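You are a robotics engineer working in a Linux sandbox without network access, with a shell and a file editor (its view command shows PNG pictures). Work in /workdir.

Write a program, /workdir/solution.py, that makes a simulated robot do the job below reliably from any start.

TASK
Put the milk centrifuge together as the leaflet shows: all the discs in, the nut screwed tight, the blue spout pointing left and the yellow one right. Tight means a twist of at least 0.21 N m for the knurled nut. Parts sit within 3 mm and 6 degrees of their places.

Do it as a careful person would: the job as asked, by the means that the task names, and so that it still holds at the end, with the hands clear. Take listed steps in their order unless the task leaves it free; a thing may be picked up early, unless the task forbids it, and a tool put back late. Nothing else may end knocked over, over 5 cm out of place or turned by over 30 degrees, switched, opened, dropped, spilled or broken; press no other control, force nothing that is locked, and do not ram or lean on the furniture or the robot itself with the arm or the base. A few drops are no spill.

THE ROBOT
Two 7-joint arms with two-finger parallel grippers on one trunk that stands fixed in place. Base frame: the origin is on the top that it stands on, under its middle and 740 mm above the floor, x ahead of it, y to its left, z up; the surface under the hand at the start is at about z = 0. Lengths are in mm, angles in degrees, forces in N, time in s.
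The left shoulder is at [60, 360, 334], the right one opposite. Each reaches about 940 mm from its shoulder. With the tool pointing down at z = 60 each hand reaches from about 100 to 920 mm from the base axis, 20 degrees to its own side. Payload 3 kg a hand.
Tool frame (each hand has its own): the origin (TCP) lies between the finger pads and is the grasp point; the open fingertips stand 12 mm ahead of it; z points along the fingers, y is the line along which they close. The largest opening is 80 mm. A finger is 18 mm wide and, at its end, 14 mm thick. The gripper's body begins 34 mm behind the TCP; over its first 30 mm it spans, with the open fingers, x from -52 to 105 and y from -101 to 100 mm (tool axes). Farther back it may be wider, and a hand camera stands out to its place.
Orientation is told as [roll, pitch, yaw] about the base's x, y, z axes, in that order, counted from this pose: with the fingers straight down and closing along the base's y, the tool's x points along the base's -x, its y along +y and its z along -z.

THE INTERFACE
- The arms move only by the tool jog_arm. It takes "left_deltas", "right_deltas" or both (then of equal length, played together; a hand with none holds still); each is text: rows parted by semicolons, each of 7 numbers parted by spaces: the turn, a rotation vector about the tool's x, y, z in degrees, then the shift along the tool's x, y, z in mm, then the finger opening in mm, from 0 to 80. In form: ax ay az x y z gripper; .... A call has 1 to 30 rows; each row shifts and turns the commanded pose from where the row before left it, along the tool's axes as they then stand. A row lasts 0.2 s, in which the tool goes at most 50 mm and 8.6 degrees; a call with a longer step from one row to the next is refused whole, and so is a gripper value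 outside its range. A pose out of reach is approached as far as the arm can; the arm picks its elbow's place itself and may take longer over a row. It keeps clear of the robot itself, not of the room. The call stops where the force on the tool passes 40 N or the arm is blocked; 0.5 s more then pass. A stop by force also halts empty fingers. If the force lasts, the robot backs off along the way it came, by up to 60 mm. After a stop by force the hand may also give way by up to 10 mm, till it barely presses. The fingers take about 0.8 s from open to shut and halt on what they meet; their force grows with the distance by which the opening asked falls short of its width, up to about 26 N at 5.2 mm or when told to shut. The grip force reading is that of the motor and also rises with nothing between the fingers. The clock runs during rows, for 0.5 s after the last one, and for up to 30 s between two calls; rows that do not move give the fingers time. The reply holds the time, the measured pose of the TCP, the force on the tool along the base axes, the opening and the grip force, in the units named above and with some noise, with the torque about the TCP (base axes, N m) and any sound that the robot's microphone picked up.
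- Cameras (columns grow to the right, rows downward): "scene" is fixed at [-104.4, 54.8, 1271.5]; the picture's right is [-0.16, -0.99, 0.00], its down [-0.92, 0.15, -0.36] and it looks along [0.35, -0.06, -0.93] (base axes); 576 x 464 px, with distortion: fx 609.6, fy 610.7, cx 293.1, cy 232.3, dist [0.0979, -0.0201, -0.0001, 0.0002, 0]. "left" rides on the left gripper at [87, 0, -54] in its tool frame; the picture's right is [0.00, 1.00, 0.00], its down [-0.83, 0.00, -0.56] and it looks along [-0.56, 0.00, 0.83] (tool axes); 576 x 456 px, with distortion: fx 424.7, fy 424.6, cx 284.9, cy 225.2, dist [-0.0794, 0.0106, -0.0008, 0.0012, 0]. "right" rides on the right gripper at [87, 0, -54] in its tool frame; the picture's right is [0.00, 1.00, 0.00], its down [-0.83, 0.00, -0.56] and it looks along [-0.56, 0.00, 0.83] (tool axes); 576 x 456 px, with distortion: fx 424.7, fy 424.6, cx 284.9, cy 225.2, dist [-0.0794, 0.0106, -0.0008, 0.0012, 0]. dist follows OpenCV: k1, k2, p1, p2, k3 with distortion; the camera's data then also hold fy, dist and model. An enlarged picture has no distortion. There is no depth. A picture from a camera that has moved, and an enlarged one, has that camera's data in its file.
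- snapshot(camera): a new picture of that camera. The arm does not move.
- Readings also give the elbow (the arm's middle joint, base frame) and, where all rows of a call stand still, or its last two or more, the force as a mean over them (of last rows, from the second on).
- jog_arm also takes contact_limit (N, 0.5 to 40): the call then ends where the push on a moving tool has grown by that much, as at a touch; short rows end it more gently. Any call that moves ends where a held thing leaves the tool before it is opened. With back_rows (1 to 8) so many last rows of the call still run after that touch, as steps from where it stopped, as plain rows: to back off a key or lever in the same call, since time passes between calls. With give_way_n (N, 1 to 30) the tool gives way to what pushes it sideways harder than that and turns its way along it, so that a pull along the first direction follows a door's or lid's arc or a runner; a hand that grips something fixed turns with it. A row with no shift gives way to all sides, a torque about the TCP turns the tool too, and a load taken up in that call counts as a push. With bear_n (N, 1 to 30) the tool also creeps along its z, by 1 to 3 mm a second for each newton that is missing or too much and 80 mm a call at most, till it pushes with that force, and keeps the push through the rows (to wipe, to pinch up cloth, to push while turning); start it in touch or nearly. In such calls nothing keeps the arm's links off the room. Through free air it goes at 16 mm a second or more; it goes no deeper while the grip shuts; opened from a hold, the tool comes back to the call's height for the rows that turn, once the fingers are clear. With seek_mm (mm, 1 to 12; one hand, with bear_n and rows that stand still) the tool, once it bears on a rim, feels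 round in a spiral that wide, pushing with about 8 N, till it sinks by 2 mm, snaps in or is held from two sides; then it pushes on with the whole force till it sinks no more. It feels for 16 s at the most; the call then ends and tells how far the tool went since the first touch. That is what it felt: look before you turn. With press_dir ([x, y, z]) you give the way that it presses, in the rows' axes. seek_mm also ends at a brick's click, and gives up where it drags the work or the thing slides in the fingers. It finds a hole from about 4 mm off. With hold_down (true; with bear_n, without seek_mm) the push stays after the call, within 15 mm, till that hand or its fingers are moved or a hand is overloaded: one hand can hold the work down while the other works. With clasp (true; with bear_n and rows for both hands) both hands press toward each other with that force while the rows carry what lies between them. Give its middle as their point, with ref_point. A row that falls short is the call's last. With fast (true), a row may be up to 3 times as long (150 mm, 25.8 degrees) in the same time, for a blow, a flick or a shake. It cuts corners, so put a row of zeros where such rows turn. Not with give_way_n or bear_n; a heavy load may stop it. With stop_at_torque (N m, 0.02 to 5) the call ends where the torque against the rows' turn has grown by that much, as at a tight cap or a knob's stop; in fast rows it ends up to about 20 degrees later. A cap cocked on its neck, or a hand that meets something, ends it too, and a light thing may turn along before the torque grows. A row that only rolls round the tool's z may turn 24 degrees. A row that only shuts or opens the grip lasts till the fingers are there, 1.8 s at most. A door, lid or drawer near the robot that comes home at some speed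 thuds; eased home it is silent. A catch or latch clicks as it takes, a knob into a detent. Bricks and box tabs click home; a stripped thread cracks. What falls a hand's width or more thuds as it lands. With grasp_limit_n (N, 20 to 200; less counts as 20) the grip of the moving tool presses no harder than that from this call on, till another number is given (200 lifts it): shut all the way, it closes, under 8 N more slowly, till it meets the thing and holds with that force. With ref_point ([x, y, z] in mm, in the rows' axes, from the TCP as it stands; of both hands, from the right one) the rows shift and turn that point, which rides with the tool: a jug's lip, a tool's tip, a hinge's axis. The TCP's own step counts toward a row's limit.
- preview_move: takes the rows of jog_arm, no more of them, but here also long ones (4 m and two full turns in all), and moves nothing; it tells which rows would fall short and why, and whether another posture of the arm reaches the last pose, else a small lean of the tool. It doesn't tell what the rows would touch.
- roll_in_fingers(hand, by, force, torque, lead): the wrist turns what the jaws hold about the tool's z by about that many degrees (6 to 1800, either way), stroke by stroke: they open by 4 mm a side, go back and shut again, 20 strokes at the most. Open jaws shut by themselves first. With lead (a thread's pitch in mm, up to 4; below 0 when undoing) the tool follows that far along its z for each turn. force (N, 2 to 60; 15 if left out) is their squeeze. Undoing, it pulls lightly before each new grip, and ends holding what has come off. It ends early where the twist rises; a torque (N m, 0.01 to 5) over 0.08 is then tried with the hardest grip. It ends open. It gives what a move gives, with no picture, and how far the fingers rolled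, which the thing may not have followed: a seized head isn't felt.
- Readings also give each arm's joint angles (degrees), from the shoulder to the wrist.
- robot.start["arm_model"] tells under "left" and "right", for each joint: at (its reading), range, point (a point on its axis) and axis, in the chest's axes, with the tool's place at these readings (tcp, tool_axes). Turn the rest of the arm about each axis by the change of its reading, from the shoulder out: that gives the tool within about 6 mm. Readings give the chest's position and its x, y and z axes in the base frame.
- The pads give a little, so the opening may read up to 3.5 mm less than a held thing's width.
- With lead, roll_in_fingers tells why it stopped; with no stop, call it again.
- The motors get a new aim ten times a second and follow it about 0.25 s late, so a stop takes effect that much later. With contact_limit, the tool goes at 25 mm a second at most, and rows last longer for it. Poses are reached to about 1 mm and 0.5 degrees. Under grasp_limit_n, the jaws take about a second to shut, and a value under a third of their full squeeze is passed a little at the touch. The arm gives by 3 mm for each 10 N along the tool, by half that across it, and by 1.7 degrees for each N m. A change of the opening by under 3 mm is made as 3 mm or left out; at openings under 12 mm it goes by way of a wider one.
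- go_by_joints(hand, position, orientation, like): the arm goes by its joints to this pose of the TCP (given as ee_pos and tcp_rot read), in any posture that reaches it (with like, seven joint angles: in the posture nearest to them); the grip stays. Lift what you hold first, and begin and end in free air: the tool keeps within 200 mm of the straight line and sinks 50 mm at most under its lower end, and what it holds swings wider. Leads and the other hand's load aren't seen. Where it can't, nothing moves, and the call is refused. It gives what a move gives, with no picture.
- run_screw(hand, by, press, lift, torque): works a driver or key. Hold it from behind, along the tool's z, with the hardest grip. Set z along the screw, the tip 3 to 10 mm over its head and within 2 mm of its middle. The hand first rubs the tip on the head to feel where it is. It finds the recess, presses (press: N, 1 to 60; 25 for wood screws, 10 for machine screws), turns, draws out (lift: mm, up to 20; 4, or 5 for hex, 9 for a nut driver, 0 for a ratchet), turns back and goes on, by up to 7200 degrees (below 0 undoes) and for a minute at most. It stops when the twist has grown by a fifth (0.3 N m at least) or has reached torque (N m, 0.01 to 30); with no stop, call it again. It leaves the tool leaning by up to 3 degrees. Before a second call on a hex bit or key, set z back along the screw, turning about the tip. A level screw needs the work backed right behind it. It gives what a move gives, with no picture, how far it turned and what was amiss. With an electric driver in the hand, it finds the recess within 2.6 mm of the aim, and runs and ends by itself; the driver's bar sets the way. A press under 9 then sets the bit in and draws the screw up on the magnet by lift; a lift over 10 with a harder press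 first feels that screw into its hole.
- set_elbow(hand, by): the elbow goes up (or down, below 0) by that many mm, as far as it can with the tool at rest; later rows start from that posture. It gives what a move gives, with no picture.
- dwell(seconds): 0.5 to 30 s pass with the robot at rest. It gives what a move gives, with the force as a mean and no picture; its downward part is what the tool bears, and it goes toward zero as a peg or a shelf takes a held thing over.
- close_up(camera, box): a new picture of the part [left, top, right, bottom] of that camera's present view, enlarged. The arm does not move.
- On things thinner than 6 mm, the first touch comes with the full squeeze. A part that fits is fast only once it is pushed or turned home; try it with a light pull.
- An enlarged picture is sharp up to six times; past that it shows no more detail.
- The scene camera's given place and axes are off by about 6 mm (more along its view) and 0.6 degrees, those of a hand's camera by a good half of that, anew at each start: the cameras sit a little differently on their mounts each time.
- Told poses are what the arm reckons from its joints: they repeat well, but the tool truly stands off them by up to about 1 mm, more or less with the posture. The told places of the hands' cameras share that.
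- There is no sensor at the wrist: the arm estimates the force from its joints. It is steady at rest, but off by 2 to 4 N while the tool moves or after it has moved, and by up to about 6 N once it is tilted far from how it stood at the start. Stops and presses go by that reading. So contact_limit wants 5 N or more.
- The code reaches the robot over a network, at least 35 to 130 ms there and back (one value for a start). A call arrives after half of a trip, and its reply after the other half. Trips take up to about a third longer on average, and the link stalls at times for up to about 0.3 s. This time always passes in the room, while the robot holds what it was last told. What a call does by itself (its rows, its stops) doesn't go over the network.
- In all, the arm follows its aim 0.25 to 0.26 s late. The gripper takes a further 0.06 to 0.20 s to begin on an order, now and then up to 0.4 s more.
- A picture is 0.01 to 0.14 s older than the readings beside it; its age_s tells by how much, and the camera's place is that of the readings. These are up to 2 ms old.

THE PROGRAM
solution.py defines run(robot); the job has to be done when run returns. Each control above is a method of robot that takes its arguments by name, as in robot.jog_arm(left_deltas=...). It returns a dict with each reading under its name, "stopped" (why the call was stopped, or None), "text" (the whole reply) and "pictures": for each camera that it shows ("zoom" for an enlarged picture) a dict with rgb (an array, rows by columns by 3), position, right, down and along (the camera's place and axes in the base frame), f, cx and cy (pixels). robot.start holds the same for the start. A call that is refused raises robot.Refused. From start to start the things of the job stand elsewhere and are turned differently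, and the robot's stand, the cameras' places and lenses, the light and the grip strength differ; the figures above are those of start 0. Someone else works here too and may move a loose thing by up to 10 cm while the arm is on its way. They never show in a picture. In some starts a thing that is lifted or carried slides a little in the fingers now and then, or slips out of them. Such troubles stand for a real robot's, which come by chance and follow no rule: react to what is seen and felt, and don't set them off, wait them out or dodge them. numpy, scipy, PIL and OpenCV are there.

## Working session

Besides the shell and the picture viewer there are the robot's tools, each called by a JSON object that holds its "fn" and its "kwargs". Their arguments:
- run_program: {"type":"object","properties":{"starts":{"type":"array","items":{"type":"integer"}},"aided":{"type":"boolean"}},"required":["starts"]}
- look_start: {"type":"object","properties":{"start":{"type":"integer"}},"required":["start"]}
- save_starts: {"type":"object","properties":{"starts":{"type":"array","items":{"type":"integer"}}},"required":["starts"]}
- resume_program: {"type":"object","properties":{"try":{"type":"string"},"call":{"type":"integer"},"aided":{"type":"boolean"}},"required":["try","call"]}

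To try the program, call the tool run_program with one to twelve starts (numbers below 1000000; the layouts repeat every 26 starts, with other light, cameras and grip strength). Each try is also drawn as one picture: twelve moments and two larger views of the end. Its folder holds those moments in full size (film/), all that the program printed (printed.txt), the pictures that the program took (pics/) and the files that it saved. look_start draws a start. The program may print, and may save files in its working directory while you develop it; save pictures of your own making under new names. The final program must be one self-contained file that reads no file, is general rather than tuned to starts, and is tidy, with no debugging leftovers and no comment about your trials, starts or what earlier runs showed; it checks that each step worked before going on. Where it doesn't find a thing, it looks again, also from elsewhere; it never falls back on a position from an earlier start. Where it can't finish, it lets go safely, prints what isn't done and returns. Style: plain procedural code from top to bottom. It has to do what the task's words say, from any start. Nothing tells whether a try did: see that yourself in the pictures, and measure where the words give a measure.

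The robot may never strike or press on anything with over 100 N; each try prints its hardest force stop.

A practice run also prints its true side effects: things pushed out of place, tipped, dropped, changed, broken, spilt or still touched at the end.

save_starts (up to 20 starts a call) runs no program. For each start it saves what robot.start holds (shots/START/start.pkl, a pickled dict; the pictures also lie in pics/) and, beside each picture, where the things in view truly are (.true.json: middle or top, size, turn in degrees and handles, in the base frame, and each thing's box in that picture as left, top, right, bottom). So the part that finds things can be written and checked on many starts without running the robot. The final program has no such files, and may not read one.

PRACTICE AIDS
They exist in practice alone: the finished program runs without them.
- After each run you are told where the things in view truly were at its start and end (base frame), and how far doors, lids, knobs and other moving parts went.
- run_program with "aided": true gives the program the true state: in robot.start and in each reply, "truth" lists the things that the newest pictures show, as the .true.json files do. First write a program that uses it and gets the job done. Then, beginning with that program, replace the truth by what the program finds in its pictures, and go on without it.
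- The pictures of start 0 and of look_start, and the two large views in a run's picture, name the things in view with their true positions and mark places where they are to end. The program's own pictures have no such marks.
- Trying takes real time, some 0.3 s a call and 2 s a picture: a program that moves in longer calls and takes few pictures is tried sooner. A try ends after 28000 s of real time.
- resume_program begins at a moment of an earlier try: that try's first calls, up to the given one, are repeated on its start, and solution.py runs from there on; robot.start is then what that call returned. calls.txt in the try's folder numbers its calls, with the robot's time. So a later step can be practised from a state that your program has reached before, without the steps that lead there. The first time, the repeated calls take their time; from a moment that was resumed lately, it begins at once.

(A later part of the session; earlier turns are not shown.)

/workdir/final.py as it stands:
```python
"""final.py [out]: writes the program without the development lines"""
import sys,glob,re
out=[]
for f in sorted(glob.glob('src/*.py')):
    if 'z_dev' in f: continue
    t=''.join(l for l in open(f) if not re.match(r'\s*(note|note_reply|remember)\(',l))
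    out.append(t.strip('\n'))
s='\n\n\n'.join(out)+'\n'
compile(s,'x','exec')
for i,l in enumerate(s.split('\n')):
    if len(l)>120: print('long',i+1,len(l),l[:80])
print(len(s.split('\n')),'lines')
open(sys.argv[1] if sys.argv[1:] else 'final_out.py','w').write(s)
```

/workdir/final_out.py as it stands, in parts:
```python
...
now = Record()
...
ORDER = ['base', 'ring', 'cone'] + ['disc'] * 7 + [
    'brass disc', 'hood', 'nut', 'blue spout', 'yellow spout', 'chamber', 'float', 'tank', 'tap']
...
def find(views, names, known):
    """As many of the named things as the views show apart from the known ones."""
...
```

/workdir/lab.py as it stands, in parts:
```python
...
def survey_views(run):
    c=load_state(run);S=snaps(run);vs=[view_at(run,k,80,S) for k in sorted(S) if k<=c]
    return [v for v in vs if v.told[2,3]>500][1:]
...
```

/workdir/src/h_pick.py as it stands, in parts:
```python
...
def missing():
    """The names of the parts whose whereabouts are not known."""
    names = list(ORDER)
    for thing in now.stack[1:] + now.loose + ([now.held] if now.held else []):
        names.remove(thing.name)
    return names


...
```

```bash
cd /workdir; cat src/h_pick.py
```

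```text
# ---------------------------------------------------------------- keeping track of the loose parts

def missing():
    """The names of the parts whose whereabouts are not known."""
    names = list(ORDER)
    for thing in now.stack[1:] + now.loose + ([now.held] if now.held else []):
        names.remove(thing.name)
    return names


def forget(thing):
    now.loose = [other for other in now.loose if other is not thing]


def lose(thing, why):
    """Notes that a thing is not where it was taken to be."""
    forget(thing)
    now.mistaken.append(thing)
    now.hints = [thing.pose[:2, 3]]
    raise Setback(why)


def search(hints):
    """Looks for the missing parts, first where the hints say and then all over the table."""
    y = now.machine[1, 3]
    around = [hint + 130 * heading(angle)[:2] for hint in hints for angle in (0, 90, 180, 270)]
    all_over = [(ahead, y + aside) for aside in (-480, -240, 0, 240, 480) for ahead in (250, 520)]
    for place in [*hints, *around, *all_over]:
        if not missing():
            return
        hand = 'left' if place[1] > 0 else 'right'
        view = look_down(hand, place, 430) or look_down(OTHER[hand], place, 430)
        if view:
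            found = find([view], missing(), now.loose)
            note('search', np.array(place), missing(), [(t.name, t.pose[:3, 3], round(float(t.score), 2)) for t in found])
            now.loose += found
    now.mistaken = []


def review(hand, thing):
    """Makes sure that a thing and its neighbours still are where they were; says whether they are."""
    view = look_down(hand, thing.pose[:2, 3], 430)
    moved = []
    for other in now.loose if view else ():
        if apart(other.pose, thing.pose) < 170 + PARTS[other.name].radius and showing([view], other.name, other.pose):
            seen = examine([view], other.name, other.pose)
            note('   review', other.name, seen.support, apart(seen.pose, other.pose))
            if seen.support < 0.2 or apart(seen.pose, other.pose) > 6:
                note('moved?', other.name, other.pose[:3, 3], seen.pose[:3, 3], seen.support)
                moved.append(other)
    for other in moved:
        forget(other)
    if moved:
        search([other.pose[:2, 3] for other in moved])
    return not moved


def measure(view, thing, spread):
    """Measures a loose thing anew from close by."""
    part = PARTS[thing.name]
    swivel, lean = 3 * bool(part.bars), 1.5 * (thing.name != 'tap')
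    T, support = locate([view], thing.name, thing.pose, (spread, spread, 1, lean, lean, swivel),
                        pivot=part.height / 2 * Z)
    note('measured', thing.name, T[:3, 3], (T - thing.pose)[:3, 3], 'tilt', tilt_of(T), support)
    for height in (0, ON_PEG):
        if abs(T[2, 3] - height) < 3 and tilt_of(T) < 3.5:
            level = pose([*T[:2, 3], height], turn(2, yaw_of(T)))
            T, support = locate([view], thing.name, level, (1, 1, 0.2, 0, 0, swivel))
            note('   level', T[:3, 3], support)
    remember(view, thing.name, T)
    if support < 0.22:
        lose(thing, 'the %s is not where it was' % thing.name)
    thing.pose = T


# ---------------------------------------------------------------- planning a grip

# The hand's pitch and its height over the grip, in the order in which they are tried.
APPROACHES = [(0, 65), (20, 65), (42, 65), (0, 25), (32, 45), (-8, 45)]


def seat_of(name):
    """Where the next part of that name belongs."""
    height = HANDLING[name].seat + 3.5 * sum(thing.name == name for thing in now.stack)
    yaw = yaw_of(now.machine) + (-90 if name == 'yellow spout' else 90)
    return pose(now.machine[:3, 3] + height * Z, turn(2, yaw))


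def lying(thing):
    return tilt_of(thing.pose) > 45


def clearance(thing):
    """How far above its grip the fingers are clear of a thing."""
    tips = 15 if 'spout' in thing.name else HANDLING[thing.name].tips
    return 25 if lying(thing) else PARTS[thing.name].height + 5 - tips


def grips(thing, pitch):
    """The ways to hold a thing with the hand at that pitch.

    Each gives the tool's pose in the thing's frame, the width between the pads, and whether the
    thing can be put into the machine with it.
    """
    name, how = thing.name, HANDLING[thing.name]
    tips = pose(-turn(1, pitch) @ (9 * np.sign(pitch), 0, -FINGER_AHEAD), pointing(0, pitch))
    if lying(thing):
        for x, z, yaws, span in ((0, 75, (90, -90), 44), (0, 55, (90, -90), 8), (0, 30, (90, -90), 8),
                                 (14, 75, (0, 180), 14), (-14, 75, (0, 180), 14)):
            for yaw in yaws:
                final = (span, yaw) == (44, -90) and pitch > 40
                yield pose((x, -6, z), turn(0, -90) @ turn(2, yaw)) @ tips, span, final
        return
    final = {'ring': pitch > 40, 'nut': pitch == 0, 'float': pitch == 0, 'blue spout': False}.get(name, True)
    for side in (1, -1) if how.out else (1,):
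        for yaw in range(0, 360, 90 if name == 'tap' else 15):
            T = pose(0 * Z, turn(2, yaw)) @ pose((0, side * how.out, how.tips), turn(0, -side * how.lean)) @ tips
            if 'spout' not in name or abs(wrap(yaw + side * 90)) > 35:
                yield T, 44 if name == 'tap' and yaw % 180 else how.width, final
    if 'spout' in name:
        yield pose((84 - 0.3 * pitch, 0, 27), pointing(0, pitch)), 21, pitch > 35 or name == 'yellow spout'
        if pitch == 0:
            yield pose((84, 0, 27), pointing(180)), 21, True


def lowest(name, grip, seat):
    """The lowest height to which a held part's foot is taken; discs slide down the rest of the way."""
    if name == 'disc':
        return max(127 - np.linalg.inv(grip)[2, 3], seat[2, 3] - 2.5)
    return seat[2, 3] + {'ring': 1.5, 'nut': 6}.get(name, -2.5)


def placing(hand, name, grip):
    """The easiest way to bring a held part to its seat: the ease, the posture over it and the seat."""
    options, hover = [], max(posts_of(thing)[:, 3].max() for thing in now.stack) + 30
    for yaw in {'tap': (0, 180), 'blue spout': (0,), 'yellow spout': (0,)}.get(name, range(0, 360, 30)):
        seat = seat_of(name) @ pose(0 * Z, turn(2, yaw))
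        heights = hover, lowest(name, grip, seat)
        poses = [raised(seat, height - seat[2, 3]) @ np.linalg.inv(grip) for height in heights]
        if name == 'nut':
            poses += [poses[1] @ pose(0 * Z, turn(2, roll)) for roll in np.linspace(0, STROKE, 6)[1:]]
        options.append((*best_posture(hand, poses, obstacles(now.stack)), seat))
    return max(options, key=lambda option: option[0])


def finger_room(T, opening, posts):
    """The gap between the open fingers at T and what stands round them."""
    balls = finger_balls(opening)
    middles = apply(T, balls[:, :3])
    under = (middles[:, 2] - balls[:, 3]).min() + 3
    return min(room_gap(middles, balls[:, 3], posts), 10 * under if under < 0 else 99)


def pick_plans(thing, posts, final):
    """Ways to pick a thing up, best first; if final, only those with which it can be put in."""
    plans = []
    for pitch, hover in APPROACHES:
        hover, places = max(hover, clearance(thing) + 5), {}
        for index, (hold, span, fit) in enumerate(grips(thing, pitch)):
            T, grip, opening = thing.pose @ hold, np.linalg.inv(hold), span + HANDLING[thing.name].spare
            room = finger_room(T, opening, posts)
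            for hand in HANDS if fit or not final else ():
                ease, q = best_posture(hand, [raised(T, hover), T], posts)
                kind = (hand, index if PARTS[thing.name].bars else round(grip[1, 3]))
                if ease > -np.inf and kind not in places:
                    places[kind] = placing(hand, thing.name, grip)[0] if final else 50
                if ease > -np.inf and places[kind] > -np.inf:
                    ease += 0.5 * places[kind] + 3 * min(places[kind], 0)
                    ease += 2 * min(room, 8) + 10 * min(room, 0) - 0.4 * abs(pitch)
                    plans.append(Record(thing=thing, hand=hand, grip=grip, span=span, opening=opening, posture=q,
                                        ease=ease, hover=hover))
                    note(setattr(plans[-1], 'room', room) or setattr(plans[-1], 'pitch', pitch))
        if ease_of(plans) > 50:
            break
    return sorted(plans, key=lambda plan: -plan.ease)


def ease_of(plans):
    return max([plan.ease for plan in plans], default=-np.inf)


# ---------------------------------------------------------------- picking up

def in_tool(view, name, guess, spread, covers=()):
    """A held part's pose in the tool's frame, and how well the view bears it out."""
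    between_pads = np.linalg.inv(guess)[:3, 3]
    T, support = locate([view], name, view.tool @ guess, spread, covers, view.tool[:3, :3], between_pads)
    return np.linalg.inv(view.tool) @ T, support


def check_grip(view, covers=()):
    """Follows how the held part has slid in the fingers since they shut on it."""
    held, swivel = now.held, 2 * bool(PARTS[now.held.name].bars)
    _, support = in_tool(view, held.name, held.seen, (0.1, 0.1, 0.1, 0.1, 0.1, 0), covers)
    slid, better = in_tool(view, held.name, held.seen, (2, 0.7, 3, 1.5, 4, swivel), covers)
    note('in hand', held.name, 'same', support, 'slid', better, (slid - held.seen)[:3, 3], spin_of((slid @ np.linalg.inv(held.seen))[:3, :3]), width(held.hand))
    remember(view, held.name, view.tool @ slid)
    if max(support, better) < 0.17 or width(held.hand) < 0.4 * held.span:
        raise Setback('the %s has slipped' % held.name)
    if better > 1.15 * support + 0.02:
        held.grip, held.seen = slid @ np.linalg.inv(held.seen) @ held.grip, slid


def grasp(thing, hand, grip, span):
    """Lowers the open fingers round a thing and shuts them; says whether they hold it."""
    name, goal, opening = thing.name, thing.pose @ np.linalg.inv(grip), now.opening[hand]
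    settle(hand, raised(goal, clearance(thing)))
    lower(hand, goal, 3)
    note('down', (tool(hand) - goal)[:3, 3], now.reading[hand + '_force'])
    if tool(hand)[2, 3] > goal[2, 3] + 5:
        raise Setback('the fingers do not get down to the %s' % name)
    set_fingers(hand, 0)
    note('shut', width(hand), now.reading[hand + '_grip_force'], now.reading[hand + '_force'])
    if not max(span - 5, 0.4 * span) < width(hand) < span + 2.5:
        set_fingers(hand, opening)
        return False
    view, swivel = look(hand), 1.5 * bool(PARTS[name].bars)
    T, support = locate([view], name, thing.pose, (1, 1, 0.2, 0.2, 0.2, swivel), pivot=np.linalg.inv(grip)[:3, 3])
    grip = np.linalg.inv(view.tool) @ T
    seen, better = in_tool(view, name, grip, (1, 0.7, 1, 1, 1.5, swivel))
    now.held = Record(name=name, hand=hand, span=span, grip=seen if better > 1.4 * support else grip, seen=seen, home=T)
    note('gripped', grip[:3, 3], (T - thing.pose)[:3, 3], support, 'free', (seen - grip)[:3, 3], spin_of((seen @ np.linalg.inv(grip))[:3, :3]), better)
    remember(view, name, T)
    return True


def approach(plans):
    """Brings a hand over the thing that the plans are for; gives the plan that it follows."""
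    thing = plans[0].thing
    if not review(plans[0].hand, thing):
        raise Setback('something has been moved')
    for plan in plans[now.retries % 2::2][:4] or plans:
        with suppress(Setback):
            note('plan', thing.name, plan.hand, plan.posture, 'pitch', plan.pitch, 'span', plan.span, plan.ease, plan.room)
            travel(plan.hand, plan.posture)
            if reaches(plan.hand, thing.pose @ np.linalg.inv(plan.grip)):
                return plan
    raise Setback('no hand gets to the %s' % thing.name)


def pick(plans):
    plan = approach(plans)
    thing, hand = plan.thing, plan.hand
    set_fingers(hand, plan.opening)
    measure(look(hand), thing, 3)
    jog(hand, raised(thing.pose @ np.linalg.inv(plan.grip), clearance(thing)))
    measure(look(hand), thing, 1)
    if not grasp(thing, hand, plan.grip, plan.span):
        lose(thing, 'the fingers have missed the %s' % thing.name)
    forget(thing)
    if jog(hand, raised(tool(hand), 22), 4) or jog(hand, raised(tool(hand), plan.hover - 22), 15):
        raise Setback('the %s does not come up' % thing.name)
    check_grip(look(hand))


def release():
    """Opens the fingers a little and draws the hand up."""
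    hand = now.held.hand
    set_fingers(hand, now.held.span + (5 if now.held.name == 'float' else 9))
    now.held = None
    jog(hand, raised(tool(hand), 25), 5)
    jog(hand, raised(tool(hand), 40))


def free_places(name, home):
    """Poses at which a part would have room on the table: near its home, then where both hands reach."""
    rest_pose = pose(0 * Z) if tilt_of(home) < 45 else pose(-40 * Y) @ LYING
    reach = max([PARTS[name].radius + 25] + [length(piece.corners).max() for piece in PARTS[name].bars])
    spots = np.array([(x, now.machine[1, 3] + y, 0) for x in range(240, 640, 20) for y in range(-560, 561, 20)])
    posts = np.vstack([obstacles(), ROBOT_POSTS + (0, 0, 50, 0), (*now.machine[:2, 3], 110, 300)])
    room = room_gap(spots[:, None] + 5 * Z, np.array([reach]), posts)
    chosen = []
    for centre, count in ((home[:3, 3], 6), (450 * X, 11)):
        order = np.argsort(0.05 * length(spots - centre) - np.minimum(room, 50))
        for spot in spots[order][room[order] > 0]:
            if len(chosen) < count and all(length(spot - other) > 70 for other in chosen):
                chosen.append(spot)
    return [[pose(spot, turn(2, yaw)) @ rest_pose for yaw in range(0, 360, 30)] for spot in chosen]


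def put_aside():
    """Sets the held part down on a free spot of the table, from where it is easily put in."""
    held, posts, options = now.held, obstacles(), []
    for poses in free_places(held.name, held.home):
        tools = [T @ np.linalg.inv(held.grip) for T in poses]
        ways = [(*best_posture(held.hand, [raised(T, 65), T], posts), T) for T in tools]
        for ease, q, T in sorted(ways, key=lambda option: -option[0])[:8 if PARTS[held.name].bars else 1]:
            if ease > 10:
                again = pick_plans(Record(name=held.name, pose=T @ held.grip), posts, True)
                options.append((min(ease + 30, ease_of(again)), q, T))
        if any(option[0] > 65 for option in options):
            break
    if not options:
        raise Setback('there is no room to put the %s down' % held.name)
    ease, q, T = max(options, key=lambda option: option[0])
    home = T @ held.grip
    note('aside', held.name, home[:3, 3], yaw_of(home), ease)
    travel(held.hand, q)
    with suppress(Setback):
        check_grip(look(held.hand))
    T = home @ np.linalg.inv(held.grip)
    jog(held.hand, raised(T, 14))
    lower(held.hand, raised(T, -3), 7)
    if width(held.hand) < 0.4 * held.span:
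        raise Setback('the %s has slipped' % held.name)
    home[:2, 3] = (tool(held.hand) @ held.grip)[:2, 3]
    now.loose.append(Record(name=held.name, pose=home))
    release()


def shift(thing):
    """Moves a thing to a better place on the table; says whether it could."""
    plans = pick_plans(thing, obstacles([thing]), False)
    if plans:
        pick(plans)
        put_aside()
    return bool(plans)


def covering(thing):
    """The loose things that lean on this one."""
    return [other for other in now.loose if other.pose[2, 3] > thing.pose[2, 3] + 1.5 and tilt_of(other.pose) > 3
            and not lying(other)
            and apart(thing.pose, other.pose) < PARTS[thing.name].radius + PARTS[other.name].radius - 1]


def make_room(name):
    """Moves aside what could hardly be reached once that part is on the machine."""
    posts = np.vstack([obstacles(now.loose), posts_of(Record(name=name, pose=seat_of(name)))])
    for thing in list(now.loose):
        if thing.name != name and apart(thing.pose, now.machine) < 250 and any(thing is other for other in now.loose):
            later = ease_of(pick_plans(thing, posts, False))
            if later < 30 and ease_of(pick_plans(thing, obstacles([thing]), False)) > later + 20:
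                note('make room', thing.name, later)
                shift(thing)


def fetch(name):
    """Picks up a part of that name, after moving away whatever hinders that."""
    for wished_ease in (35, 35, 0, -np.inf):
        if name in missing():
            search(now.hints)
        things = [thing for thing in now.loose if thing.name == name]
        if not things:
            raise Setback('the %s is not to be found' % name)
        things.sort(key=lambda thing: 99 * len(covering(thing)) - thing.pose[2, 3]
                    + 9 * now.retries * now.dice.random())
        thing, plans = things[0], []
        if covering(thing) and shift(covering(thing)[0]):
            continue
        for other in things:
            if ease_of(plans) < 50 and (other is thing or not covering(other)):
                plans = max(plans, pick_plans(other, obstacles([other]), True), key=ease_of)
        thing = plans[0].thing if plans else thing
        if ease_of(plans) < wished_ease:
            if ease_of(pick_plans(thing, obstacles([thing]), False)) > ease_of(plans) + 35 and shift(thing):
                continue
            neighbours = sorted(now.loose, key=lambda other: apart(other.pose, thing.pose))[1:4]
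            helpful = [other for other in neighbours if apart(other.pose, thing.pose) < 200
                       and ease_of(pick_plans(thing, obstacles([thing, other]), False)) > max(ease_of(plans) + 35, 0)]
            if helpful and shift(helpful[0]):
                continue
        if plans:
            return pick(plans)
    raise Setback('no hand gets to the %s' % name)
```

```bash
cd /workdir; cat src/i_place.py src/z_dev.py
```

```text
# ---------------------------------------------------------------- putting in place

def stack_covers():
    return [(PARTS[thing.name], thing.pose) for thing in now.stack[:1] + now.stack[1:][-3:]]


def roll(hand, degrees, step, **options):
    """Rolls the tool about its z; gives why it was stopped, or None."""
    count = int(abs(degrees) / step) + 1
    return play(hand, [[0, 0, degrees / count, 0, 0, 0, now.opening[hand]]] * count, **options)


def turn_nut(hand, free):
    """One stroke, fast for as many degrees as the nut surely runs free.

    Gives how far it went, and whether the nut withstood a tight twist; it is then turned a little more.
    """
    start = tool(hand)

    def turned():
        return wrap(yaw_of(start) - yaw_of(tool(hand)) - STROKE / 2) + STROKE / 2

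    if free > 20:
        jog(hand, raised(start, -1))
        roll(hand, min(free, STROKE), 22, stop_at_torque=2 * TIGHT)
    firm = turned() < STROKE - 40 and bool(roll(hand, STROKE - 15 - turned(), 8, stop_at_torque=TIGHT))
    if firm:
        note('   firm at', turned(), now.reading[hand + '_ft_torque'])
        roll(hand, 15, 4, stop_at_torque=2 * TIGHT)
        note('   then', turned(), now.reading[hand + '_ft_torque'], width(hand))
    return turned(), firm


def screw_down(seat):
    """Runs the held nut down its thread, stroke by stroke, until it is tight.

    The twist's reading is noisy, so two fresh grips in a row must meet the twist at once.
    """
    hand, start, withstood = now.held.hand, tool(now.held.hand), 0
    reckoned = seen = (start @ now.held.grip)[2, 3] - seat[2, 3]
    for _ in range(22):
        turned, firm = turn_nut(hand, (reckoned - 1) * 360 / LEAD)
        reckoned -= LEAD * turned / 360
        withstood = withstood + 1 if firm and turned < 45 and seen < 2 else 0
        if withstood == 2:
            return release()
        if reckoned < -1.7:
            print('The fingers slip on the seated nut: it is as tight as the hardest grip makes it.')
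            return release()
        set_fingers(hand, now.held.span + 10)
        roll(hand, -turned, 22)
        guess = raised(seat, max(reckoned, 0))
        view = look(hand)
        nut, support = locate([view], 'nut', guess, (1, 1, 1.5, 0, 0, 0), stack_covers())
        note('nut', turned, nut[:3, 3] - seat[:3, 3], support, reckoned)
        remember(view, 'nut', nut)
        seen = (nut if support > 0.15 else guess)[2, 3] - seat[2, 3]
        reckoned = seen if seen > 1.3 else reckoned
        settle(hand, pose(seat[:3, 3] + (max(seen, 0) + 14) * Z, start[:3, :3]), 0.8)
        set_fingers(hand, 0)
        if abs(width(hand) - now.held.span) > 6:
            break
    release()
    raise Setback('the nut does not get tight')


def aim(view, seat):
    """The seat; for the float and the tap it is moved onto the axis of the part that guides them."""
    held, under = now.held, now.stack[-1]
    covers = [(PARTS[held.name], view.tool @ held.grip)]
    T, support = locate([view], under.name, under.pose, (1, 1, 0.2, 0, 0, 0), covers)
    note('under', (T - now.machine)[:3, 3], support)
    if held.name in ('float', 'tap') and support > 0.2:
        return pose([*T[:2, 3], seat[2, 3]], seat[:3, :3])
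    return seat


def insert(seat):
    """Lowers the held part onto its guide by touch; where it catches, it is tried a little aside."""
    held = now.held
    hand, name, how = held.hand, held.name, HANDLING[held.name]

    def at(height):
        return pose(miss) @ raised(seat, height - seat[2, 3]) @ np.linalg.inv(held.grip)

    floor = lowest(name, held.grip, seat)
    top = max(how.entry + 5, floor + 5, 162 if name in ('base', 'hood') else 0)
    home = max(floor, how.entry if name == 'nut' else seat[2, 3])
    miss = np.zeros(3)
    for attempt in range(8):
        settle(hand, at(top), 1)
        before, view = tool(hand) @ held.grip, look(hand)
        check_grip(view, stack_covers())
        if attempt == 0:
            seat = aim(view, seat)
        else:
            # A part that has caught is tipped in the fingers, away from the side that it must go to.
            tipped = ((tool(hand) @ held.grip)[:3, 2] - before[:3, 2]) @ tool(hand)[:3, :3] * (1, 4, 0)
            note('   tipped', np.degrees(tipped))
            if length(tipped) > 0.03 and attempt < 4:
                miss = miss - 1.1 * unit(tool(hand)[:3, :3] @ tipped * (1, 1, 0))
            else:
                miss = 1.5 * heading(137 * attempt)
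        settle(hand, at(top), 0.4)
        lower(hand, at(floor), 4)
        T = tool(hand) @ held.grip
        note('lowered', T[:3, 3] - seat[:3, 3], 'home', home - seat[2, 3], now.reading[hand + '_force'])
        if T[2, 3] < home + 3:
            return
    raise Setback('the %s does not go in' % name)


def judge(views, name, seat):
    """The pose of a part that was let go over its seat, or None, and whether it sits right."""
    swivel = 3 * bool(PARTS[name].bars)
    T, support = locate(views, name, seat, (2, 2, 3, 2, 2, swivel), stack_covers())
    note('seated', name, (T - seat)[:3, 3], 'tilt', tilt_of(T), 'yaw', wrap(yaw_of(T) - yaw_of(seat)), support)
    remember(views[-1], name, T)
    level, level_support = locate(views, name, seat, (1.5, 1.5, 0.2, 0, 0, swivel), stack_covers())
    note('   level', (level - seat)[:3, 3], level_support)
    if level_support > (0.5 if name == 'tap' else 0.8) * support:
        T, support = level, level_support
    if support < 0.2:
        return None, False
    askew = abs(wrap(yaw_of(T) - yaw_of(seat))) if 'spout' in name else 0
    return T, apart(T, seat) < 5 and abs(T[2, 3] - seat[2, 3]) < 2.5 and tilt_of(T) < 4 and askew < 3.5


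def inspect(hand, name, seat):
    """Judges a part from where the hand is and, if need be, from higher up as well."""
    view = look(hand)
    T, right = judge([view], name, seat)
    if not right:
        jog(hand, raised(tool(hand), 35))
        T, right = judge([view, look(hand)], name, seat)
    return T, right


def look_at_tower(top):
    """Views from all round of the machine and what is on it, up to that height."""
    hand = min(HANDS, key=lambda hand: apart(tool(hand), now.machine))
    set_fingers(hand, 80)
    return look_round(hand, max(top - 150, 0))


def found_in_place(name):
    """Whether a part that was last seen over the machine sits right on it; it is then counted in."""
    if name not in missing() or not any(length(hint - now.machine[:2, 3]) < 100 for hint in now.hints):
        return False
    seat = seat_of(name)
    now.loose.append(Record(name=name, pose=raised(seat, 15)))
    try:
        views = look_at_tower(seat[2, 3] + PARTS[name].height + 15)
    finally:
        now.loose.pop()
    T, right = judge(views, name, seat)
    if right:
        now.stack.append(Record(name=name, pose=T))
    return right


def place():
    """Puts the held part in; if it does not sit right, it is taken up and put in again."""
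    hand, name = now.held.hand, now.held.name
    ease, q, seat = placing(hand, name, now.held.grip)
    note('place', name, q, ease)
    if ease == -np.inf:
        raise Setback('the %s cannot be put in with this grip' % name)
    travel(hand, q)
    check_grip(look(hand))
    for attempt in range(3):
        held = now.held
        insert(seat)
        if name == 'nut':
            screw_down(seat)
            T, right = seat, True
        else:
            release()
            T, right = inspect(hand, name, seat)
        note('RIGHT' if right else 'WRONG')
        if right:
            now.stack.append(Record(name=name, pose=T))
            return
        now.hints = [seat[:2, 3]]
        if attempt == 2 or T is None or name == 'tap' or T[2, 3] < lowest(name, held.grip, seat) - 1.5:
            break
        if not grasp(Record(name=name, pose=T), hand, held.grip, held.span):
            break
    raise Setback('the %s does not sit right' % name)


def over_tap():
    """Takes a hand over the tap in the tank; gives that hand, the grip and its width."""
    tap, options = now.stack[-1], []
    for hold, span, _ in grips(tap, 0):
        for hand in HANDS:
            ease, q = best_posture(hand, [raised(tap.pose @ hold, 65), tap.pose @ hold], obstacles([tap]))
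            options.append((ease + 20 * (apart(tool(hand), tap.pose) < 150), q, hand, hold, span))
    _, q, hand, hold, span = max(options, key=lambda option: option[0])
    travel(hand, q)
    set_fingers(hand, span + 20)
    tap.pose = locate([look(hand)], 'tap', tap.pose, (1.5, 1.5, 0.2, 0, 0, 1), stack_covers()[:-1])[0]
    return hand, np.linalg.inv(hold), span


def press_tap():
    """Pushes the tap home with the shut fingertips, until it is felt to sink no more."""
    hand, grip, _ = over_tap()
    tap, heights = now.stack[-1], []
    on_top = raised(tap.pose @ np.linalg.inv(grip), TAP_HOME - tap.pose[2, 3] + TAP_LENGTH - HANDLING['tap'].tips)
    set_fingers(hand, 0)
    for _ in range(4):
        settle(hand, raised(on_top, 15))
        jog(hand, raised(on_top, -6), 1.5, contact_limit=6)
        heights.append(tool(hand)[2, 3] - on_top[2, 3])
        note('touch', heights[-1], now.reading[hand + '_force'])
        sunk = len(heights) > 1 and (abs(heights[-1]) < 1 or heights[-2] - heights[-1] < 0.5)
        if not sunk:
            play(hand, still(hand, 6), bear_n=30)
            note('pressed', (tool(hand) - on_top)[:3, 3], now.reading[hand + '_force'], width(hand))
        jog(hand, raised(tool(hand), 50 if sunk else 20))
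        if sunk:
            break
    if abs(heights[-1]) > 2.5:
        raise Setback('the tap does not go home')
    tap.pose[2, 3] = TAP_HOME


def centre_tower():
    """The tiers have some play on each other; by the tap, they are drawn onto the machine's axis."""
    tank, tap = now.stack[-2:]
    for attempt in range(3):
        views = look_at_tower(TAP_HOME + TAP_LENGTH)
        T, support = locate(views, 'tank', tank.pose, (1.5, 1.5, 0.5, 0, 0, 0), [(PARTS['tap'], tap.pose)])
        note('tower', len(views), (T - now.machine)[:3, 3], support, [locate([v], 'tank', T, (1.5, 1.5, 0.2, 0, 0, 0), [(PARTS['tap'], tap.pose)])[0][:2, 3] - now.machine[:2, 3] for v in views])
        if support > 0.2 and apart(T, now.machine) < 1 + 0.5 * attempt:
            return
        if support > 0.2 and attempt < 2:
            hand, grip, span = over_tap()
            if grasp(tap, hand, grip, span):
                tap.pose[:2, 3] += now.machine[:2, 3] - T[:2, 3]
                with suppress(Setback, now.robot.Refused):
                    settle(hand, pose([*(tap.pose - tool(hand) @ now.held.grip)[:2, 3], 0]) @ tool(hand), 0.4)
                release()
    raise Setback('the tank is not seen on the axis of the machine')


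# ---------------------------------------------------------------- the whole job

def assemble(name):
    if name != 'nut' and found_in_place(name):
        return
    if name in ('base', 'hood', 'blue spout', 'yellow spout', 'chamber', 'tank'):
        make_room(name)
    fetch(name)
    place()


def back_off():
    """After a setback: draws the hands up, and puts down what is still held."""
    for hand in HANDS:
        rise = 50 if tool(hand)[2, 3] < 300 else 0
        if now.held and now.held.hand == hand and apart(tool(hand) @ now.held.grip, now.machine) < 20:
            rise = max(rise, 170 - (tool(hand) @ now.held.grip)[2, 3])
        if rise:
            jog(hand, raised(tool(hand), rise), 8)
    if now.held:
        hand = now.held.hand
        if width(hand) < 0.4 * now.held.span:
            now.held, now.hints = None, [tool(hand)[:2, 3]]
        else:
            put_aside()


def persist(step, *arguments):
    """Does a step, anew after each setback; says whether it came off."""
    for now.retries in range(7):
        try:
            if now.retries:
                back_off()
            step(*arguments)
            return True
        except (Setback, now.robot.Refused) as trouble:
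            note('SETBACK', trouble)
            print('Setback: %s.' % trouble)
    return False


def let_go():
    """Sets down what is still held: on a free spot if it can, or else on whatever is below."""
    with suppress(Setback, now.robot.Refused):
        back_off()
    if now.held:
        hand = now.held.hand
        with suppress(now.robot.Refused):
            lower(hand, raised(tool(hand), -(tool(hand) @ now.held.grip)[2, 3]), 5)
            release()


def begin(robot):
    now.robot, now.reading, now.dice = robot, dict(robot.start), np.random.default_rng(0)
    now.offsets = {hand: np.zeros(3) for hand in HANDS}
    now.limits = np.array(robot.start['arm_model']['right']['range'], float)
    now.mounts = {hand: np.linalg.inv(tool(hand)) @ told_pose(robot.start['pictures'][hand]) for hand in HANDS}
    now.corrections = {hand: np.eye(4) for hand in HANDS}
    now.opening = {hand: 80 for hand in HANDS}
    now.table, now.held, now.retries = {}, None, 0
    now.loose, now.stack, now.hints, now.mistaken = [], [], [], []


def do_the_job():
    """Goes through the steps in their order; gives what is left undone."""
    last_steps = ['pressing the tap home', 'centring the tank']
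    if not persist(survey):
        return ORDER + last_steps
    for index, name in enumerate(ORDER):
        if not persist(assemble, name):
            return ORDER[index:] + last_steps
    if not persist(press_tap):
        return last_steps
    if not persist(centre_tower):
        return last_steps[1:]
    return []


def run(robot):
    begin(robot)
    undone = do_the_job()
    if undone:
        let_go()
    for hand in HANDS:
        with suppress(Setback, robot.Refused):
            rest(hand)
    print('Not done: %s.' % ', '.join(undone) if undone else 'The centrifuge is put together.')


# ---------------------------------------------------------------- development only
import pickle, time, os, traceback
np.set_printoptions(precision=1, suppress=True, linewidth=200)
LOG, SAID, VIEWS = [], [], []
NOTES = open('notes.txt', 'w')
CALLS = [0]
T0 = time.time()


def note(*items):
    if not items or items[0] is None: return
    words = ['%d|%.0f|%.0f' % (CALLS[0], now.reading['time'], time.time() - T0), *['%.2f' % v if isinstance(v, (float, np.floating)) else v for v in items]]
    print(*words, file=NOTES, flush=True)
    if items[0] in ('WRONG', 'SOUND') and len(SAID) < 8:
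        SAID.append(1)
        print(*words)


SEEN_KEYS = set()


def note_reply(control, arguments, reply):
    if reply['stopped'] and ('contact_limit' not in arguments or 'passed' in reply['stopped']): note('STOPPED', control, reply['stopped'][:110])
    for line in reply['text'].split('\n'):
        key = line.split(':')[0]
        if key not in now.robot.start and not key.startswith('stopped') and 'stops so far' not in key and control != 'snapshot' and not key.startswith(('left', 'right')): note('SOUND', line[:150])


def remember(view, name, T):
    LOG.append(dict(call=view.call, camera=view.camera, told=view.told, name=name, pose=T, tool=view.tool, eye=eye_of(view), width=width(view.camera),
                    held=now.held and now.held.name, stack=[(t.name, t.pose) for t in now.stack]))


class Counted:
    def __init__(self, robot):
        self.robot, self.start, self.Refused = robot, robot.start, robot.Refused

    def __getattr__(self, name):
        def counted(**kw):
            reply = getattr(self.robot, name)(**kw)
            CALLS[0] += 1
            return reply
        return counted


plain_look = look


def look(hand):
    view = plain_look(hand)
    view.call = CALLS[0]
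    VIEWS.append(dict(call=view.call, camera=hand, width=width(hand), joints=joints(hand), place=view.tool[:3, 3]))
    return view


STATES = {}


def checkpoint():
    state = {k: v for k, v in vars(now).items() if k not in ('robot', 'options')}
    state['reading'] = {k: v for k, v in now.reading.items() if k != 'pictures'}
    STATES[CALLS[0]] = pickle.dumps(state)


plain_assemble, plain_run, plain_press = assemble, run, press_tap


def press_tap():
    checkpoint()
    note('===== press')
    plain_press()


def assemble(name):
    checkpoint()
    if len(now.stack) == 1: print('missing', missing())
    if len(now.stack) > STOP_AFTER:
        raise SystemExit
    note('=====', name)
    plain_assemble(name)


def run(robot):
    try:
        if RESUME:
            vars(now).update(pickle.loads(RESUME[1]))
            CALLS[0] = RESUME[0]
            now.robot = Counted(robot)
            for name in ORDER[len(now.stack) - 1:]:
                if not persist(assemble, name): raise SystemExit
            persist(press_tap) and persist(centre_tower)
            for hand in HANDS:
                rest(hand)
        else:
            plain_run(Counted(robot))
    except SystemExit:
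        pass
    except Exception:
        print(traceback.format_exc()[-400:])
        note(traceback.format_exc())
    pickle.dump(dict(log=LOG, states=STATES, views=VIEWS), open('log.pkl', 'wb'))
```

```bash
cd /workdir; python3 final.py solution.py; ls runs | tail -20; ls runs/025_start6; cat runs/025_start6/printed.txt | head; tail -5 runs/025_start6/notes.txt; tail -3 runs/025_start6/calls.txt | cut -c1-200; cat lab.py; cat t22.py; cat x3.py
```

```text
1736 lines
023_start12
023_start9
024_start13
024_start3
024_start7
025_start0
025_start14
025_start15
025_start16
025_start17
025_start18
025_start19
025_start2
025_start4
025_start5
025_start6
025_start8
026_start0
027_start0
028_start0
calls.txt
film
film.png
notes.txt
pics
printed.txt
solution.py
13|20|19 calibrated left 4 [-0.6 -4.6  1.4 -0.1  0.4  0.  -0.2  1.2] 0.42 [309.5  50.4]
30|45|43 calibrated right 4 [ 3.1 -3.6  6.6 -0.2 -0.3  0.3 -0.4  0.3] 0.37 [309.2  49.7]
38|58|57 machine yaw 0.50 leaflet [593.2  26.6] 0.22
38|58|59 wood [392.6 328.3] [158.3 318.5] 4.84
38|58|59 wood [ 544. -148.] [52. 52.] 90.00
36 54.9 s snapshot
37 58.2 s go_by_joints
38 58.3 s snapshot
"""offline access to logged runs, with all of the sources loaded"""
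import pickle,time,sys,json,glob,os
from PIL import Image
import tl
for f in sorted(glob.glob('src/*.py')):
    if 'z_dev' not in f: exec(compile(open(f).read(),f,'exec'))
np.set_printoptions(precision=1,suppress=True,linewidth=190)
def note(*a): pass
def remember(*a): pass
def eye_of(view): return view.eye if hasattr(view,'eye') else view.told@now.corrections[view.camera]
RUNS={0:'010_start0',**{s:f'015_start{s}' for s in (1,2,3,4)},**{s:f'016_start{s}' for s in range(6,18)}}
import functools
@functools.lru_cache(None)
def log_of(run): return pickle.load(open(f'runs/{run}/log.pkl','rb'))
def load_state(run,call=None):
    st=log_of(run)['states'];vars(now).update(dict(hints=[],mistaken=[],retries=0));vars(now).update(pickle.loads(st[min(st) if call is None else call]));now.offsets={h:np.zeros(3) for h in HANDS};return min(st) if call is None else call
def snaps(run):
    cs=[int(l.split()[0]) for l in open(f'runs/{run}/calls.txt') if 'snapshot' in l]
    fs=sorted(glob.glob(f'runs/{run}/pics/*.png'),key=lambda f:int(f.split('/')[-1].split('_')[0]))[3:]
    return dict(zip(cs[::-1],fs[::-1]))
def view_at(run,call,w=80,S=None):
    f=(S or snaps(run))[call];h=f.split('_')[-1][:-4];now.reading[h+'_width']=w
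    pic=tl.load(f);pl=[e['place'] for e in log_of(run).get('views',[]) if e['call']==call and 'place' in e]
    now.reading[h+'_ee_pos']=pl[0] if pl else (told_pose(pic)@np.linalg.inv(now.mounts[h]))[:3,3]
    v=view_of(h,pic);v.eye=v.told@now.corrections[h];v.call=call;return v
def survey_views(run):
    c=load_state(run);S=snaps(run);vs=[view_at(run,k,80,S) for k in sorted(S) if k<=c]
    return [v for v in vs if v.told[2,3]>500][1:]
def overlay(view,items,scale=1,crop=None,covers=(),colour=(255,0,255)):
    im=np.clip(view.rgb,0,255).astype(np.uint8)
    im=cv2.resize(im,None,fx=scale,fy=scale,interpolation=cv2.INTER_CUBIC);ps=[]
    for name,T in items:
        Tc=np.linalg.inv(eye_of(view))@T
        p,n=seen_edges(view,PARTS[name],Tc,covers)
        if not len(p): continue
        for u in (pixels(view,apply(Tc,p))+0.5)*scale-0.5:
            ps.append(u);cv2.circle(im,(int(round(u[0])),int(round(u[1]))),0 if scale>=3 or scale<1 else 1,colour,-1)
    if crop and ps:
        c=(np.min(ps,0)+np.max(ps,0))/2;x0=int(np.clip(c[0]-crop/2,0,im.shape[1]-crop));y0=int(np.clip(c[1]-crop/2,0,im.shape[0]-crop));im=im[y0:y0+crop,x0:x0+crop]
    return np.ascontiguousarray(im)
from lab import *
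def logged(run,name=None,lo=0,hi=9999):
    L=log_of(run);load_state(run);S=snaps(run);out=[]
    for e in L['log']:
        if (name is None or e['name']==name) and lo<=e['call']<=hi:
            v=view_at(run,e['call'],e['width'],S);v.eye=e['eye'];out.append((v,e))
    return out
if __name__=='__main__':
    a=sys.argv[1:];es=logged(a[0],None if a[1]=='-' else a[1],int(a[2]),int(a[3]))[:12]
    tl.grid([overlay(v,[(e['name'],e['pose'])]+([e['stack'][-1]] if len(a)>4 else [])) for v,e in es],'v/s.png',4 if len(es)>6 else 3,0.75 if len(es)>6 else 1,['%d %s'%(e['call'],e['name']) for v,e in es])
def fz(hand):
    return round(now.reading[hand+'_force'][2],1)
def experiment():
    hand='right'; now.opening[hand]=0; seat=seat_of('nut')
    R=tool(hand)[:3,:3]
    g=pose((-0.2,-0.3,14.2),R.T)
    now.held=Record(name='nut',hand=hand,span=32,grip=g,seen=g)
    def foot(): return (tool(hand)@g)[:3,3]-seat[:3,3]
    def nutz():
        v=look(hand);T,s=locate([v],'nut',v.tool@g,(0.3,0.3,1.5,2,6,0),stack_covers(),axes=v.tool[:3,:3],pivot=7*Z)
        return 'seen %s t%.1f %.2f'%((T-seat)[:3,3],tilt_of(T),s)
    def at(dx,dy,z): return pose(seat[:3,3]+(dx,dy,z))@np.linalg.inv(g)
    for dx,dy in [(1,0),(1,0.6),(1,1.2),(1,1.8),(1,-0.6),(1,-1.2),(1,-1.8),(1.6,0),(2.2,0),(2.8,0),(0.5,0)]:
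        settle(hand,at(dx,dy,12),0.3)
        play(hand,rows_to(hand,at(dx,dy,8.8),0.7)+still(hand,2))
        print((dx,dy),foot(),fz(hand),nutz())
        jog(hand,raised(tool(hand),4))
    settle(hand,at(1,0,12),0.3);lower(hand,at(1,0,6),4);print('low',foot(),fz(hand))
    for deg in (40,60,120):
        T=tool(hand);jog(hand,raised(T,-1));roll(hand,deg,20);a=foot()[2];f=fz(hand)
        play(hand,[[0,0,0,0,0,-1,0]]*4+still(hand,2));print('turned',deg,'%.1f/%.1f -> %.1f/%.1f'%(a,f,foot()[2],fz(hand)),nutz())
        lower(hand,raised(tool(hand),-5),5);print('low',foot(),fz(hand))
```

```bash
cd /workdir; cat sm.sh; cat t15.py; cat t36.py; cat t37.py; cat t27.py; grep -n "found\|calibrated" runs/025_start5/notes.txt | cut -c1-200
```

```text
#!/bin/bash
# short account of a run
grep -E "SETBACK|WRONG|SOUND|firm|aside|end gaps|make room|moved|search|tipped|touch|pressed|tower|calibrated|STOPPED|Traceback|Error" runs/$1/notes.txt | grep -v "torque grew" | cut -c1-${2:-150}
"""offline: the planning for every part in every logged layout, with picks faked"""
from lab import *
def pick(plans):
    p=plans[0];th=p.thing;forget(th);now.held=Record(name=th.name,hand=p.hand,span=p.span,grip=p.grip,seen=p.grip,home=th.pose)
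    now.reading[p.hand+'_width']=p.span
    if p.ease<50 or p.room<1 or (p.pitch and th.name!='ring') or th.name in('tap','blue spout'):
        print('    %s@%s d%.0f t%.0f y%.0f: %s hover %d pitch %d span %d ease %.0f room %.1f'%(th.name,th.pose[:3,3].round().astype(int).tolist(),apart(th.pose,now.machine),tilt_of(th.pose),yaw_of(th.pose),p.hand,p.hover,p.pitch,p.span,p.ease,p.room))
def travel(hand,q): now.fake=tool_at(hand,q)
def jog(hand,T,*a,**k): now.fake=T
lower=jog
real_tool=tool
def tool(hand): return now.fake if hasattr(now,"fake") else real_tool(hand)
def look(hand): pass
def check_grip(v): pass
def release(): now.held=None
def search(h): pass
def note(*a):
    if a[0] in ('aside','make room'): print('    ',*a)
import lab
vars(lab).update(pick=pick,travel=travel,jog=jog,lower=lower,tool=tool,look=look,check_grip=check_grip,release=release,search=search,note=note)
for s in [int(a) for a in sys.argv[1:]] or list(RUNS):
    vars(now).pop("fake",0);vs=survey_views(RUNS[s]);t0=time.time();now.loose=find(vs,ORDER,[]);print(s,now.machine[:2,3],'missing',missing(),'%.0fs'%(time.time()-t0),'min score',min((round(float(t.score),2),t.name) for t in now.loose));t0=time.time()
    for h in HANDS: now.reading[h+'_joint angles']=RESTING;now.reading[h+'_width']=80
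    for name in ORDER:
        try:
            if name in ('base', 'hood', 'blue spout', 'yellow spout', 'chamber', 'tank'): make_room(name)
            fetch(name)
        except Setback as e:
            print('    SETBACK',e)
            for t in now.loose:
                if t.name==name: forget(t);break
        now.held=None;now.stack.append(Record(name=name,pose=seat_of(name)))
    print('   %.0fs'%(time.time()-t0))
import re,glob,numpy as np,collections
for f in sorted(glob.glob('runs/02[0-9]*/notes.txt')):
    pitch=0;low=False
    for l in open(f):
        m=re.search(r' plan .* pitch (-?\d+)',l)
        if m: pitch=int(m[1]);low=False
        if ' lowered ' in l: low=True
        m=re.match(r'(\d+)\|.* in hand (.*) same (\S+) slid (\S+) (\[.*\]) (\[.*\]) (\S+)',l)
        if m and (float(m[4])>1.15*float(m[3])+0.02 or float(m[4])<0.2):
            print(f.split('/')[1][1:].replace('_start','/'),m[1],m[2][:6],'p%d'%pitch,'CAUGHT' if low else '',m[3],m[4],re.sub(' +',' ',m[5]+m[6]),m[7])
from t22 import *
run=sys.argv[1];es=logged(run,'nut',int(sys.argv[2]),int(sys.argv[3]));ims=[]
for v,e in es:
    cov=[(PARTS[n],T) for n,T in e['stack'][:1]+e['stack'][-3:]];m=e['stack'][0][1]
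    if apart(e['pose'],m)>10: continue
    res=[locate([v],'nut',pose(m[:3,3]+z*Z),(1,1,1.5,2,2,0),cov,pivot=7*Z) for z in (148,151,154,157)]
    T,s=max(res,key=lambda r:r[1])
    r2=[locate([v],'nut',pose(m[:3,3]+z*Z),(0.3,0.3,1.5,0,0,0),cov,pivot=7*Z) for z in (148,151,154,157)]
    T2,s2=max(r2,key=lambda r:r[1])
    H,sh=locate([v],'hood',e['stack'][-1][1],(1,1,0.5,0,0,0),[(PARTS['nut'],T)])
    print(e['call'],(T-m)[:3,3]-148*Z,'tilt %.1f %.2f'%(tilt_of(T),s),'| axis',(T2-m)[:3,3]-148*Z,'%.2f'%s2,'| hood',(H-m)[:3,3],'tool',(v.tool-m)[:3,3])
    ims.append(overlay(v,[('nut',T)],3,420,cov))
tl.grid(ims[:8],'v/s.png',4,1)
from lab import *
run=sys.argv[1];S=snaps(run);ims=[]
for c in map(int,sys.argv[2:]):
    im=np.array(Image.open(S[c]).convert('RGB'));cv2.putText(im,str(c),(5,20),0,0.7,(255,0,255),2);ims.append(im)
while len(ims)%3 and len(ims)>2: ims.append(0*ims[0])
Image.fromarray(np.vstack([np.hstack(ims[k:k+3]) for k in range(0,len(ims),3)])).save('v/s.png')
1:13|21|19 calibrated left 4 [-1.3 -4.7  6.8  0.   0.3 -0.1 -0.5  0.5] 0.43 [310.   99.8]
2:30|47|46 calibrated right 4 [-0.7 -2.7  0.8 -0.1 -0.1 -0.   0.2 -0.7] 0.43 [309.8 100. ]
6:38|60|373 found [('disc', 237.0, 544.0, 18.0, 0.66), ('disc', 248.0, 381.0, 18.0, 0.65), ('disc', 243.0, 463.0, 18.0, 0.65), ('brass disc', 408.0, 172.0, -0.0, 0.59), ('disc', 324.0, 469.0, 16.0, 0.
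```

```bash
cd /workdir; for r in runs/02[45]*; do echo $r $(grep -B1 " found " $r/notes.txt | cut -d' ' -f1 | tr '\n' ' '); done; cat > t39.py <<'E'
from lab import *
import resource,cProfile,pstats
vs=survey_views(sys.argv[1]);print(len(vs),resource.getrusage(0).ru_maxrss/1e3)
p=cProfile.Profile();t=time.time();c=time.process_time();p.enable()
now.loose=find(vs,ORDER,[]);p.disable()
print(time.time()-t,time.process_time()-c,resource.getrusage(0).ru_maxrss/1e3,missing())
pstats.Stats(p).sort_stats('cumtime').print_stats(22)
E
python3 t39.py 016_start6 | cut -c1-150; free -m; nproc; ps aux --sort=-rss | head -5 | cut -c1-200
```

```text
runs/024_start13 38|58|51 38|58|100
runs/024_start3 45|72|63 45|72|110
runs/024_start7 38|56|49 38|56|88
runs/025_start0 38|53|54 38|53|356
runs/025_start14 44|68|71 44|68|385
runs/025_start15 44|67|180 44|67|382
runs/025_start16 38|58|63 38|58|377
runs/025_start17 38|59|63 38|59|376
runs/025_start18 38|55|62 38|55|382
runs/025_start19 38|55|57 38|55|358
runs/025_start2 38|54|64 38|54|372
runs/025_start4 38|55|60 38|55|376
runs/025_start5 38|60|63 38|60|373
runs/025_start6
runs/025_start8 38|54|56 38|54|347
8 227.296
34.15695571899414 39.938193643 391.352 []
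         2343677 function calls (2343375 primitive calls) in 34.157 seconds

   Ordered by: cumulative time
   List reduced from 215 to 22 due to restriction <22>

   ncalls  tottime  percall  cumtime  percall filename:lineno(function)
        1    0.016    0.016   34.157   34.157 src/e_survey.py:135(find)
       13    0.103    0.008   26.986    2.076 src/e_survey.py:79(proposals)
      118    3.126    0.026   25.669    0.218 src/e_survey.py:37(chart)
    25376   19.981    0.001   19.981    0.001 {warpPerspective}
       89    0.002    0.000    7.134    0.080 src/e_survey.py:114(examine)
       89    0.001    0.000    6.038    0.068 src/d_vision.py:138(locate)
       89    1.890    0.021    6.028    0.068 src/d_vision.py:94(match)
       59    0.001    0.000    4.926    0.083 src/e_survey.py:56(colour_chart)
      800    0.164    0.000    2.727    0.003 src/b_parts.py:115(outline)
      741    0.023    0.000    2.470    0.003 src/d_vision.py:78(seen_edges)
      974    0.453    0.000    2.083    0.002 src/b_parts.py:105(hidden)
    25376    1.854    0.000    1.854    0.000 {merge}
    40408    1.734    0.000    1.734    0.000 {method 'reduce' of 'numpy.ufunc' objects}
      974    0.618    0.001    1.588    0.002 src/b_parts.py:92(inside)
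     4919    1.058    0.000    1.561    0.000 src/e_survey.py:16(colour_mask)
     1567    0.028    0.000    1.040    0.001 src/e_survey.py:61(colour_share)
     2391    0.003    0.000    1.001    0.000 {method 'max' of 'numpy.ndarray' objects}
       11    0.005    0.000    0.996    0.091 src/e_survey.py:105(spout_yaw)
    18237    0.017    0.000    0.734    0.000 src/a_head.py:75(length)
    21240    0.048    0.000    0.419    0.000 src/e_survey.py:90(<lambda>)


               total        used        free      shared  buff/cache   available
Mem:            3984         353        3528          13         334        3631
Swap:              0           0           0
2
USER       PID %CPU %MEM    VSZ   RSS TTY      STAT START   TIME COMMAND
root         1  0.2  0.3  66032 13904 ?        S<Ll Dec29   2:09 /process_api --firecracker-init --addr 0.0.0.0:2024 --max-ws-buffer-size 32768 --block-local-connections --log-vsock-port 5002 --contro
agent     8415  0.0  0.1   7112  4232 ?        R    01:58   0:00 ps aux --sort=-rss
agent      433  0.0  0.0   6044  3524 ?        Ss   Dec29   0:00 bash /dev/fd/3
```

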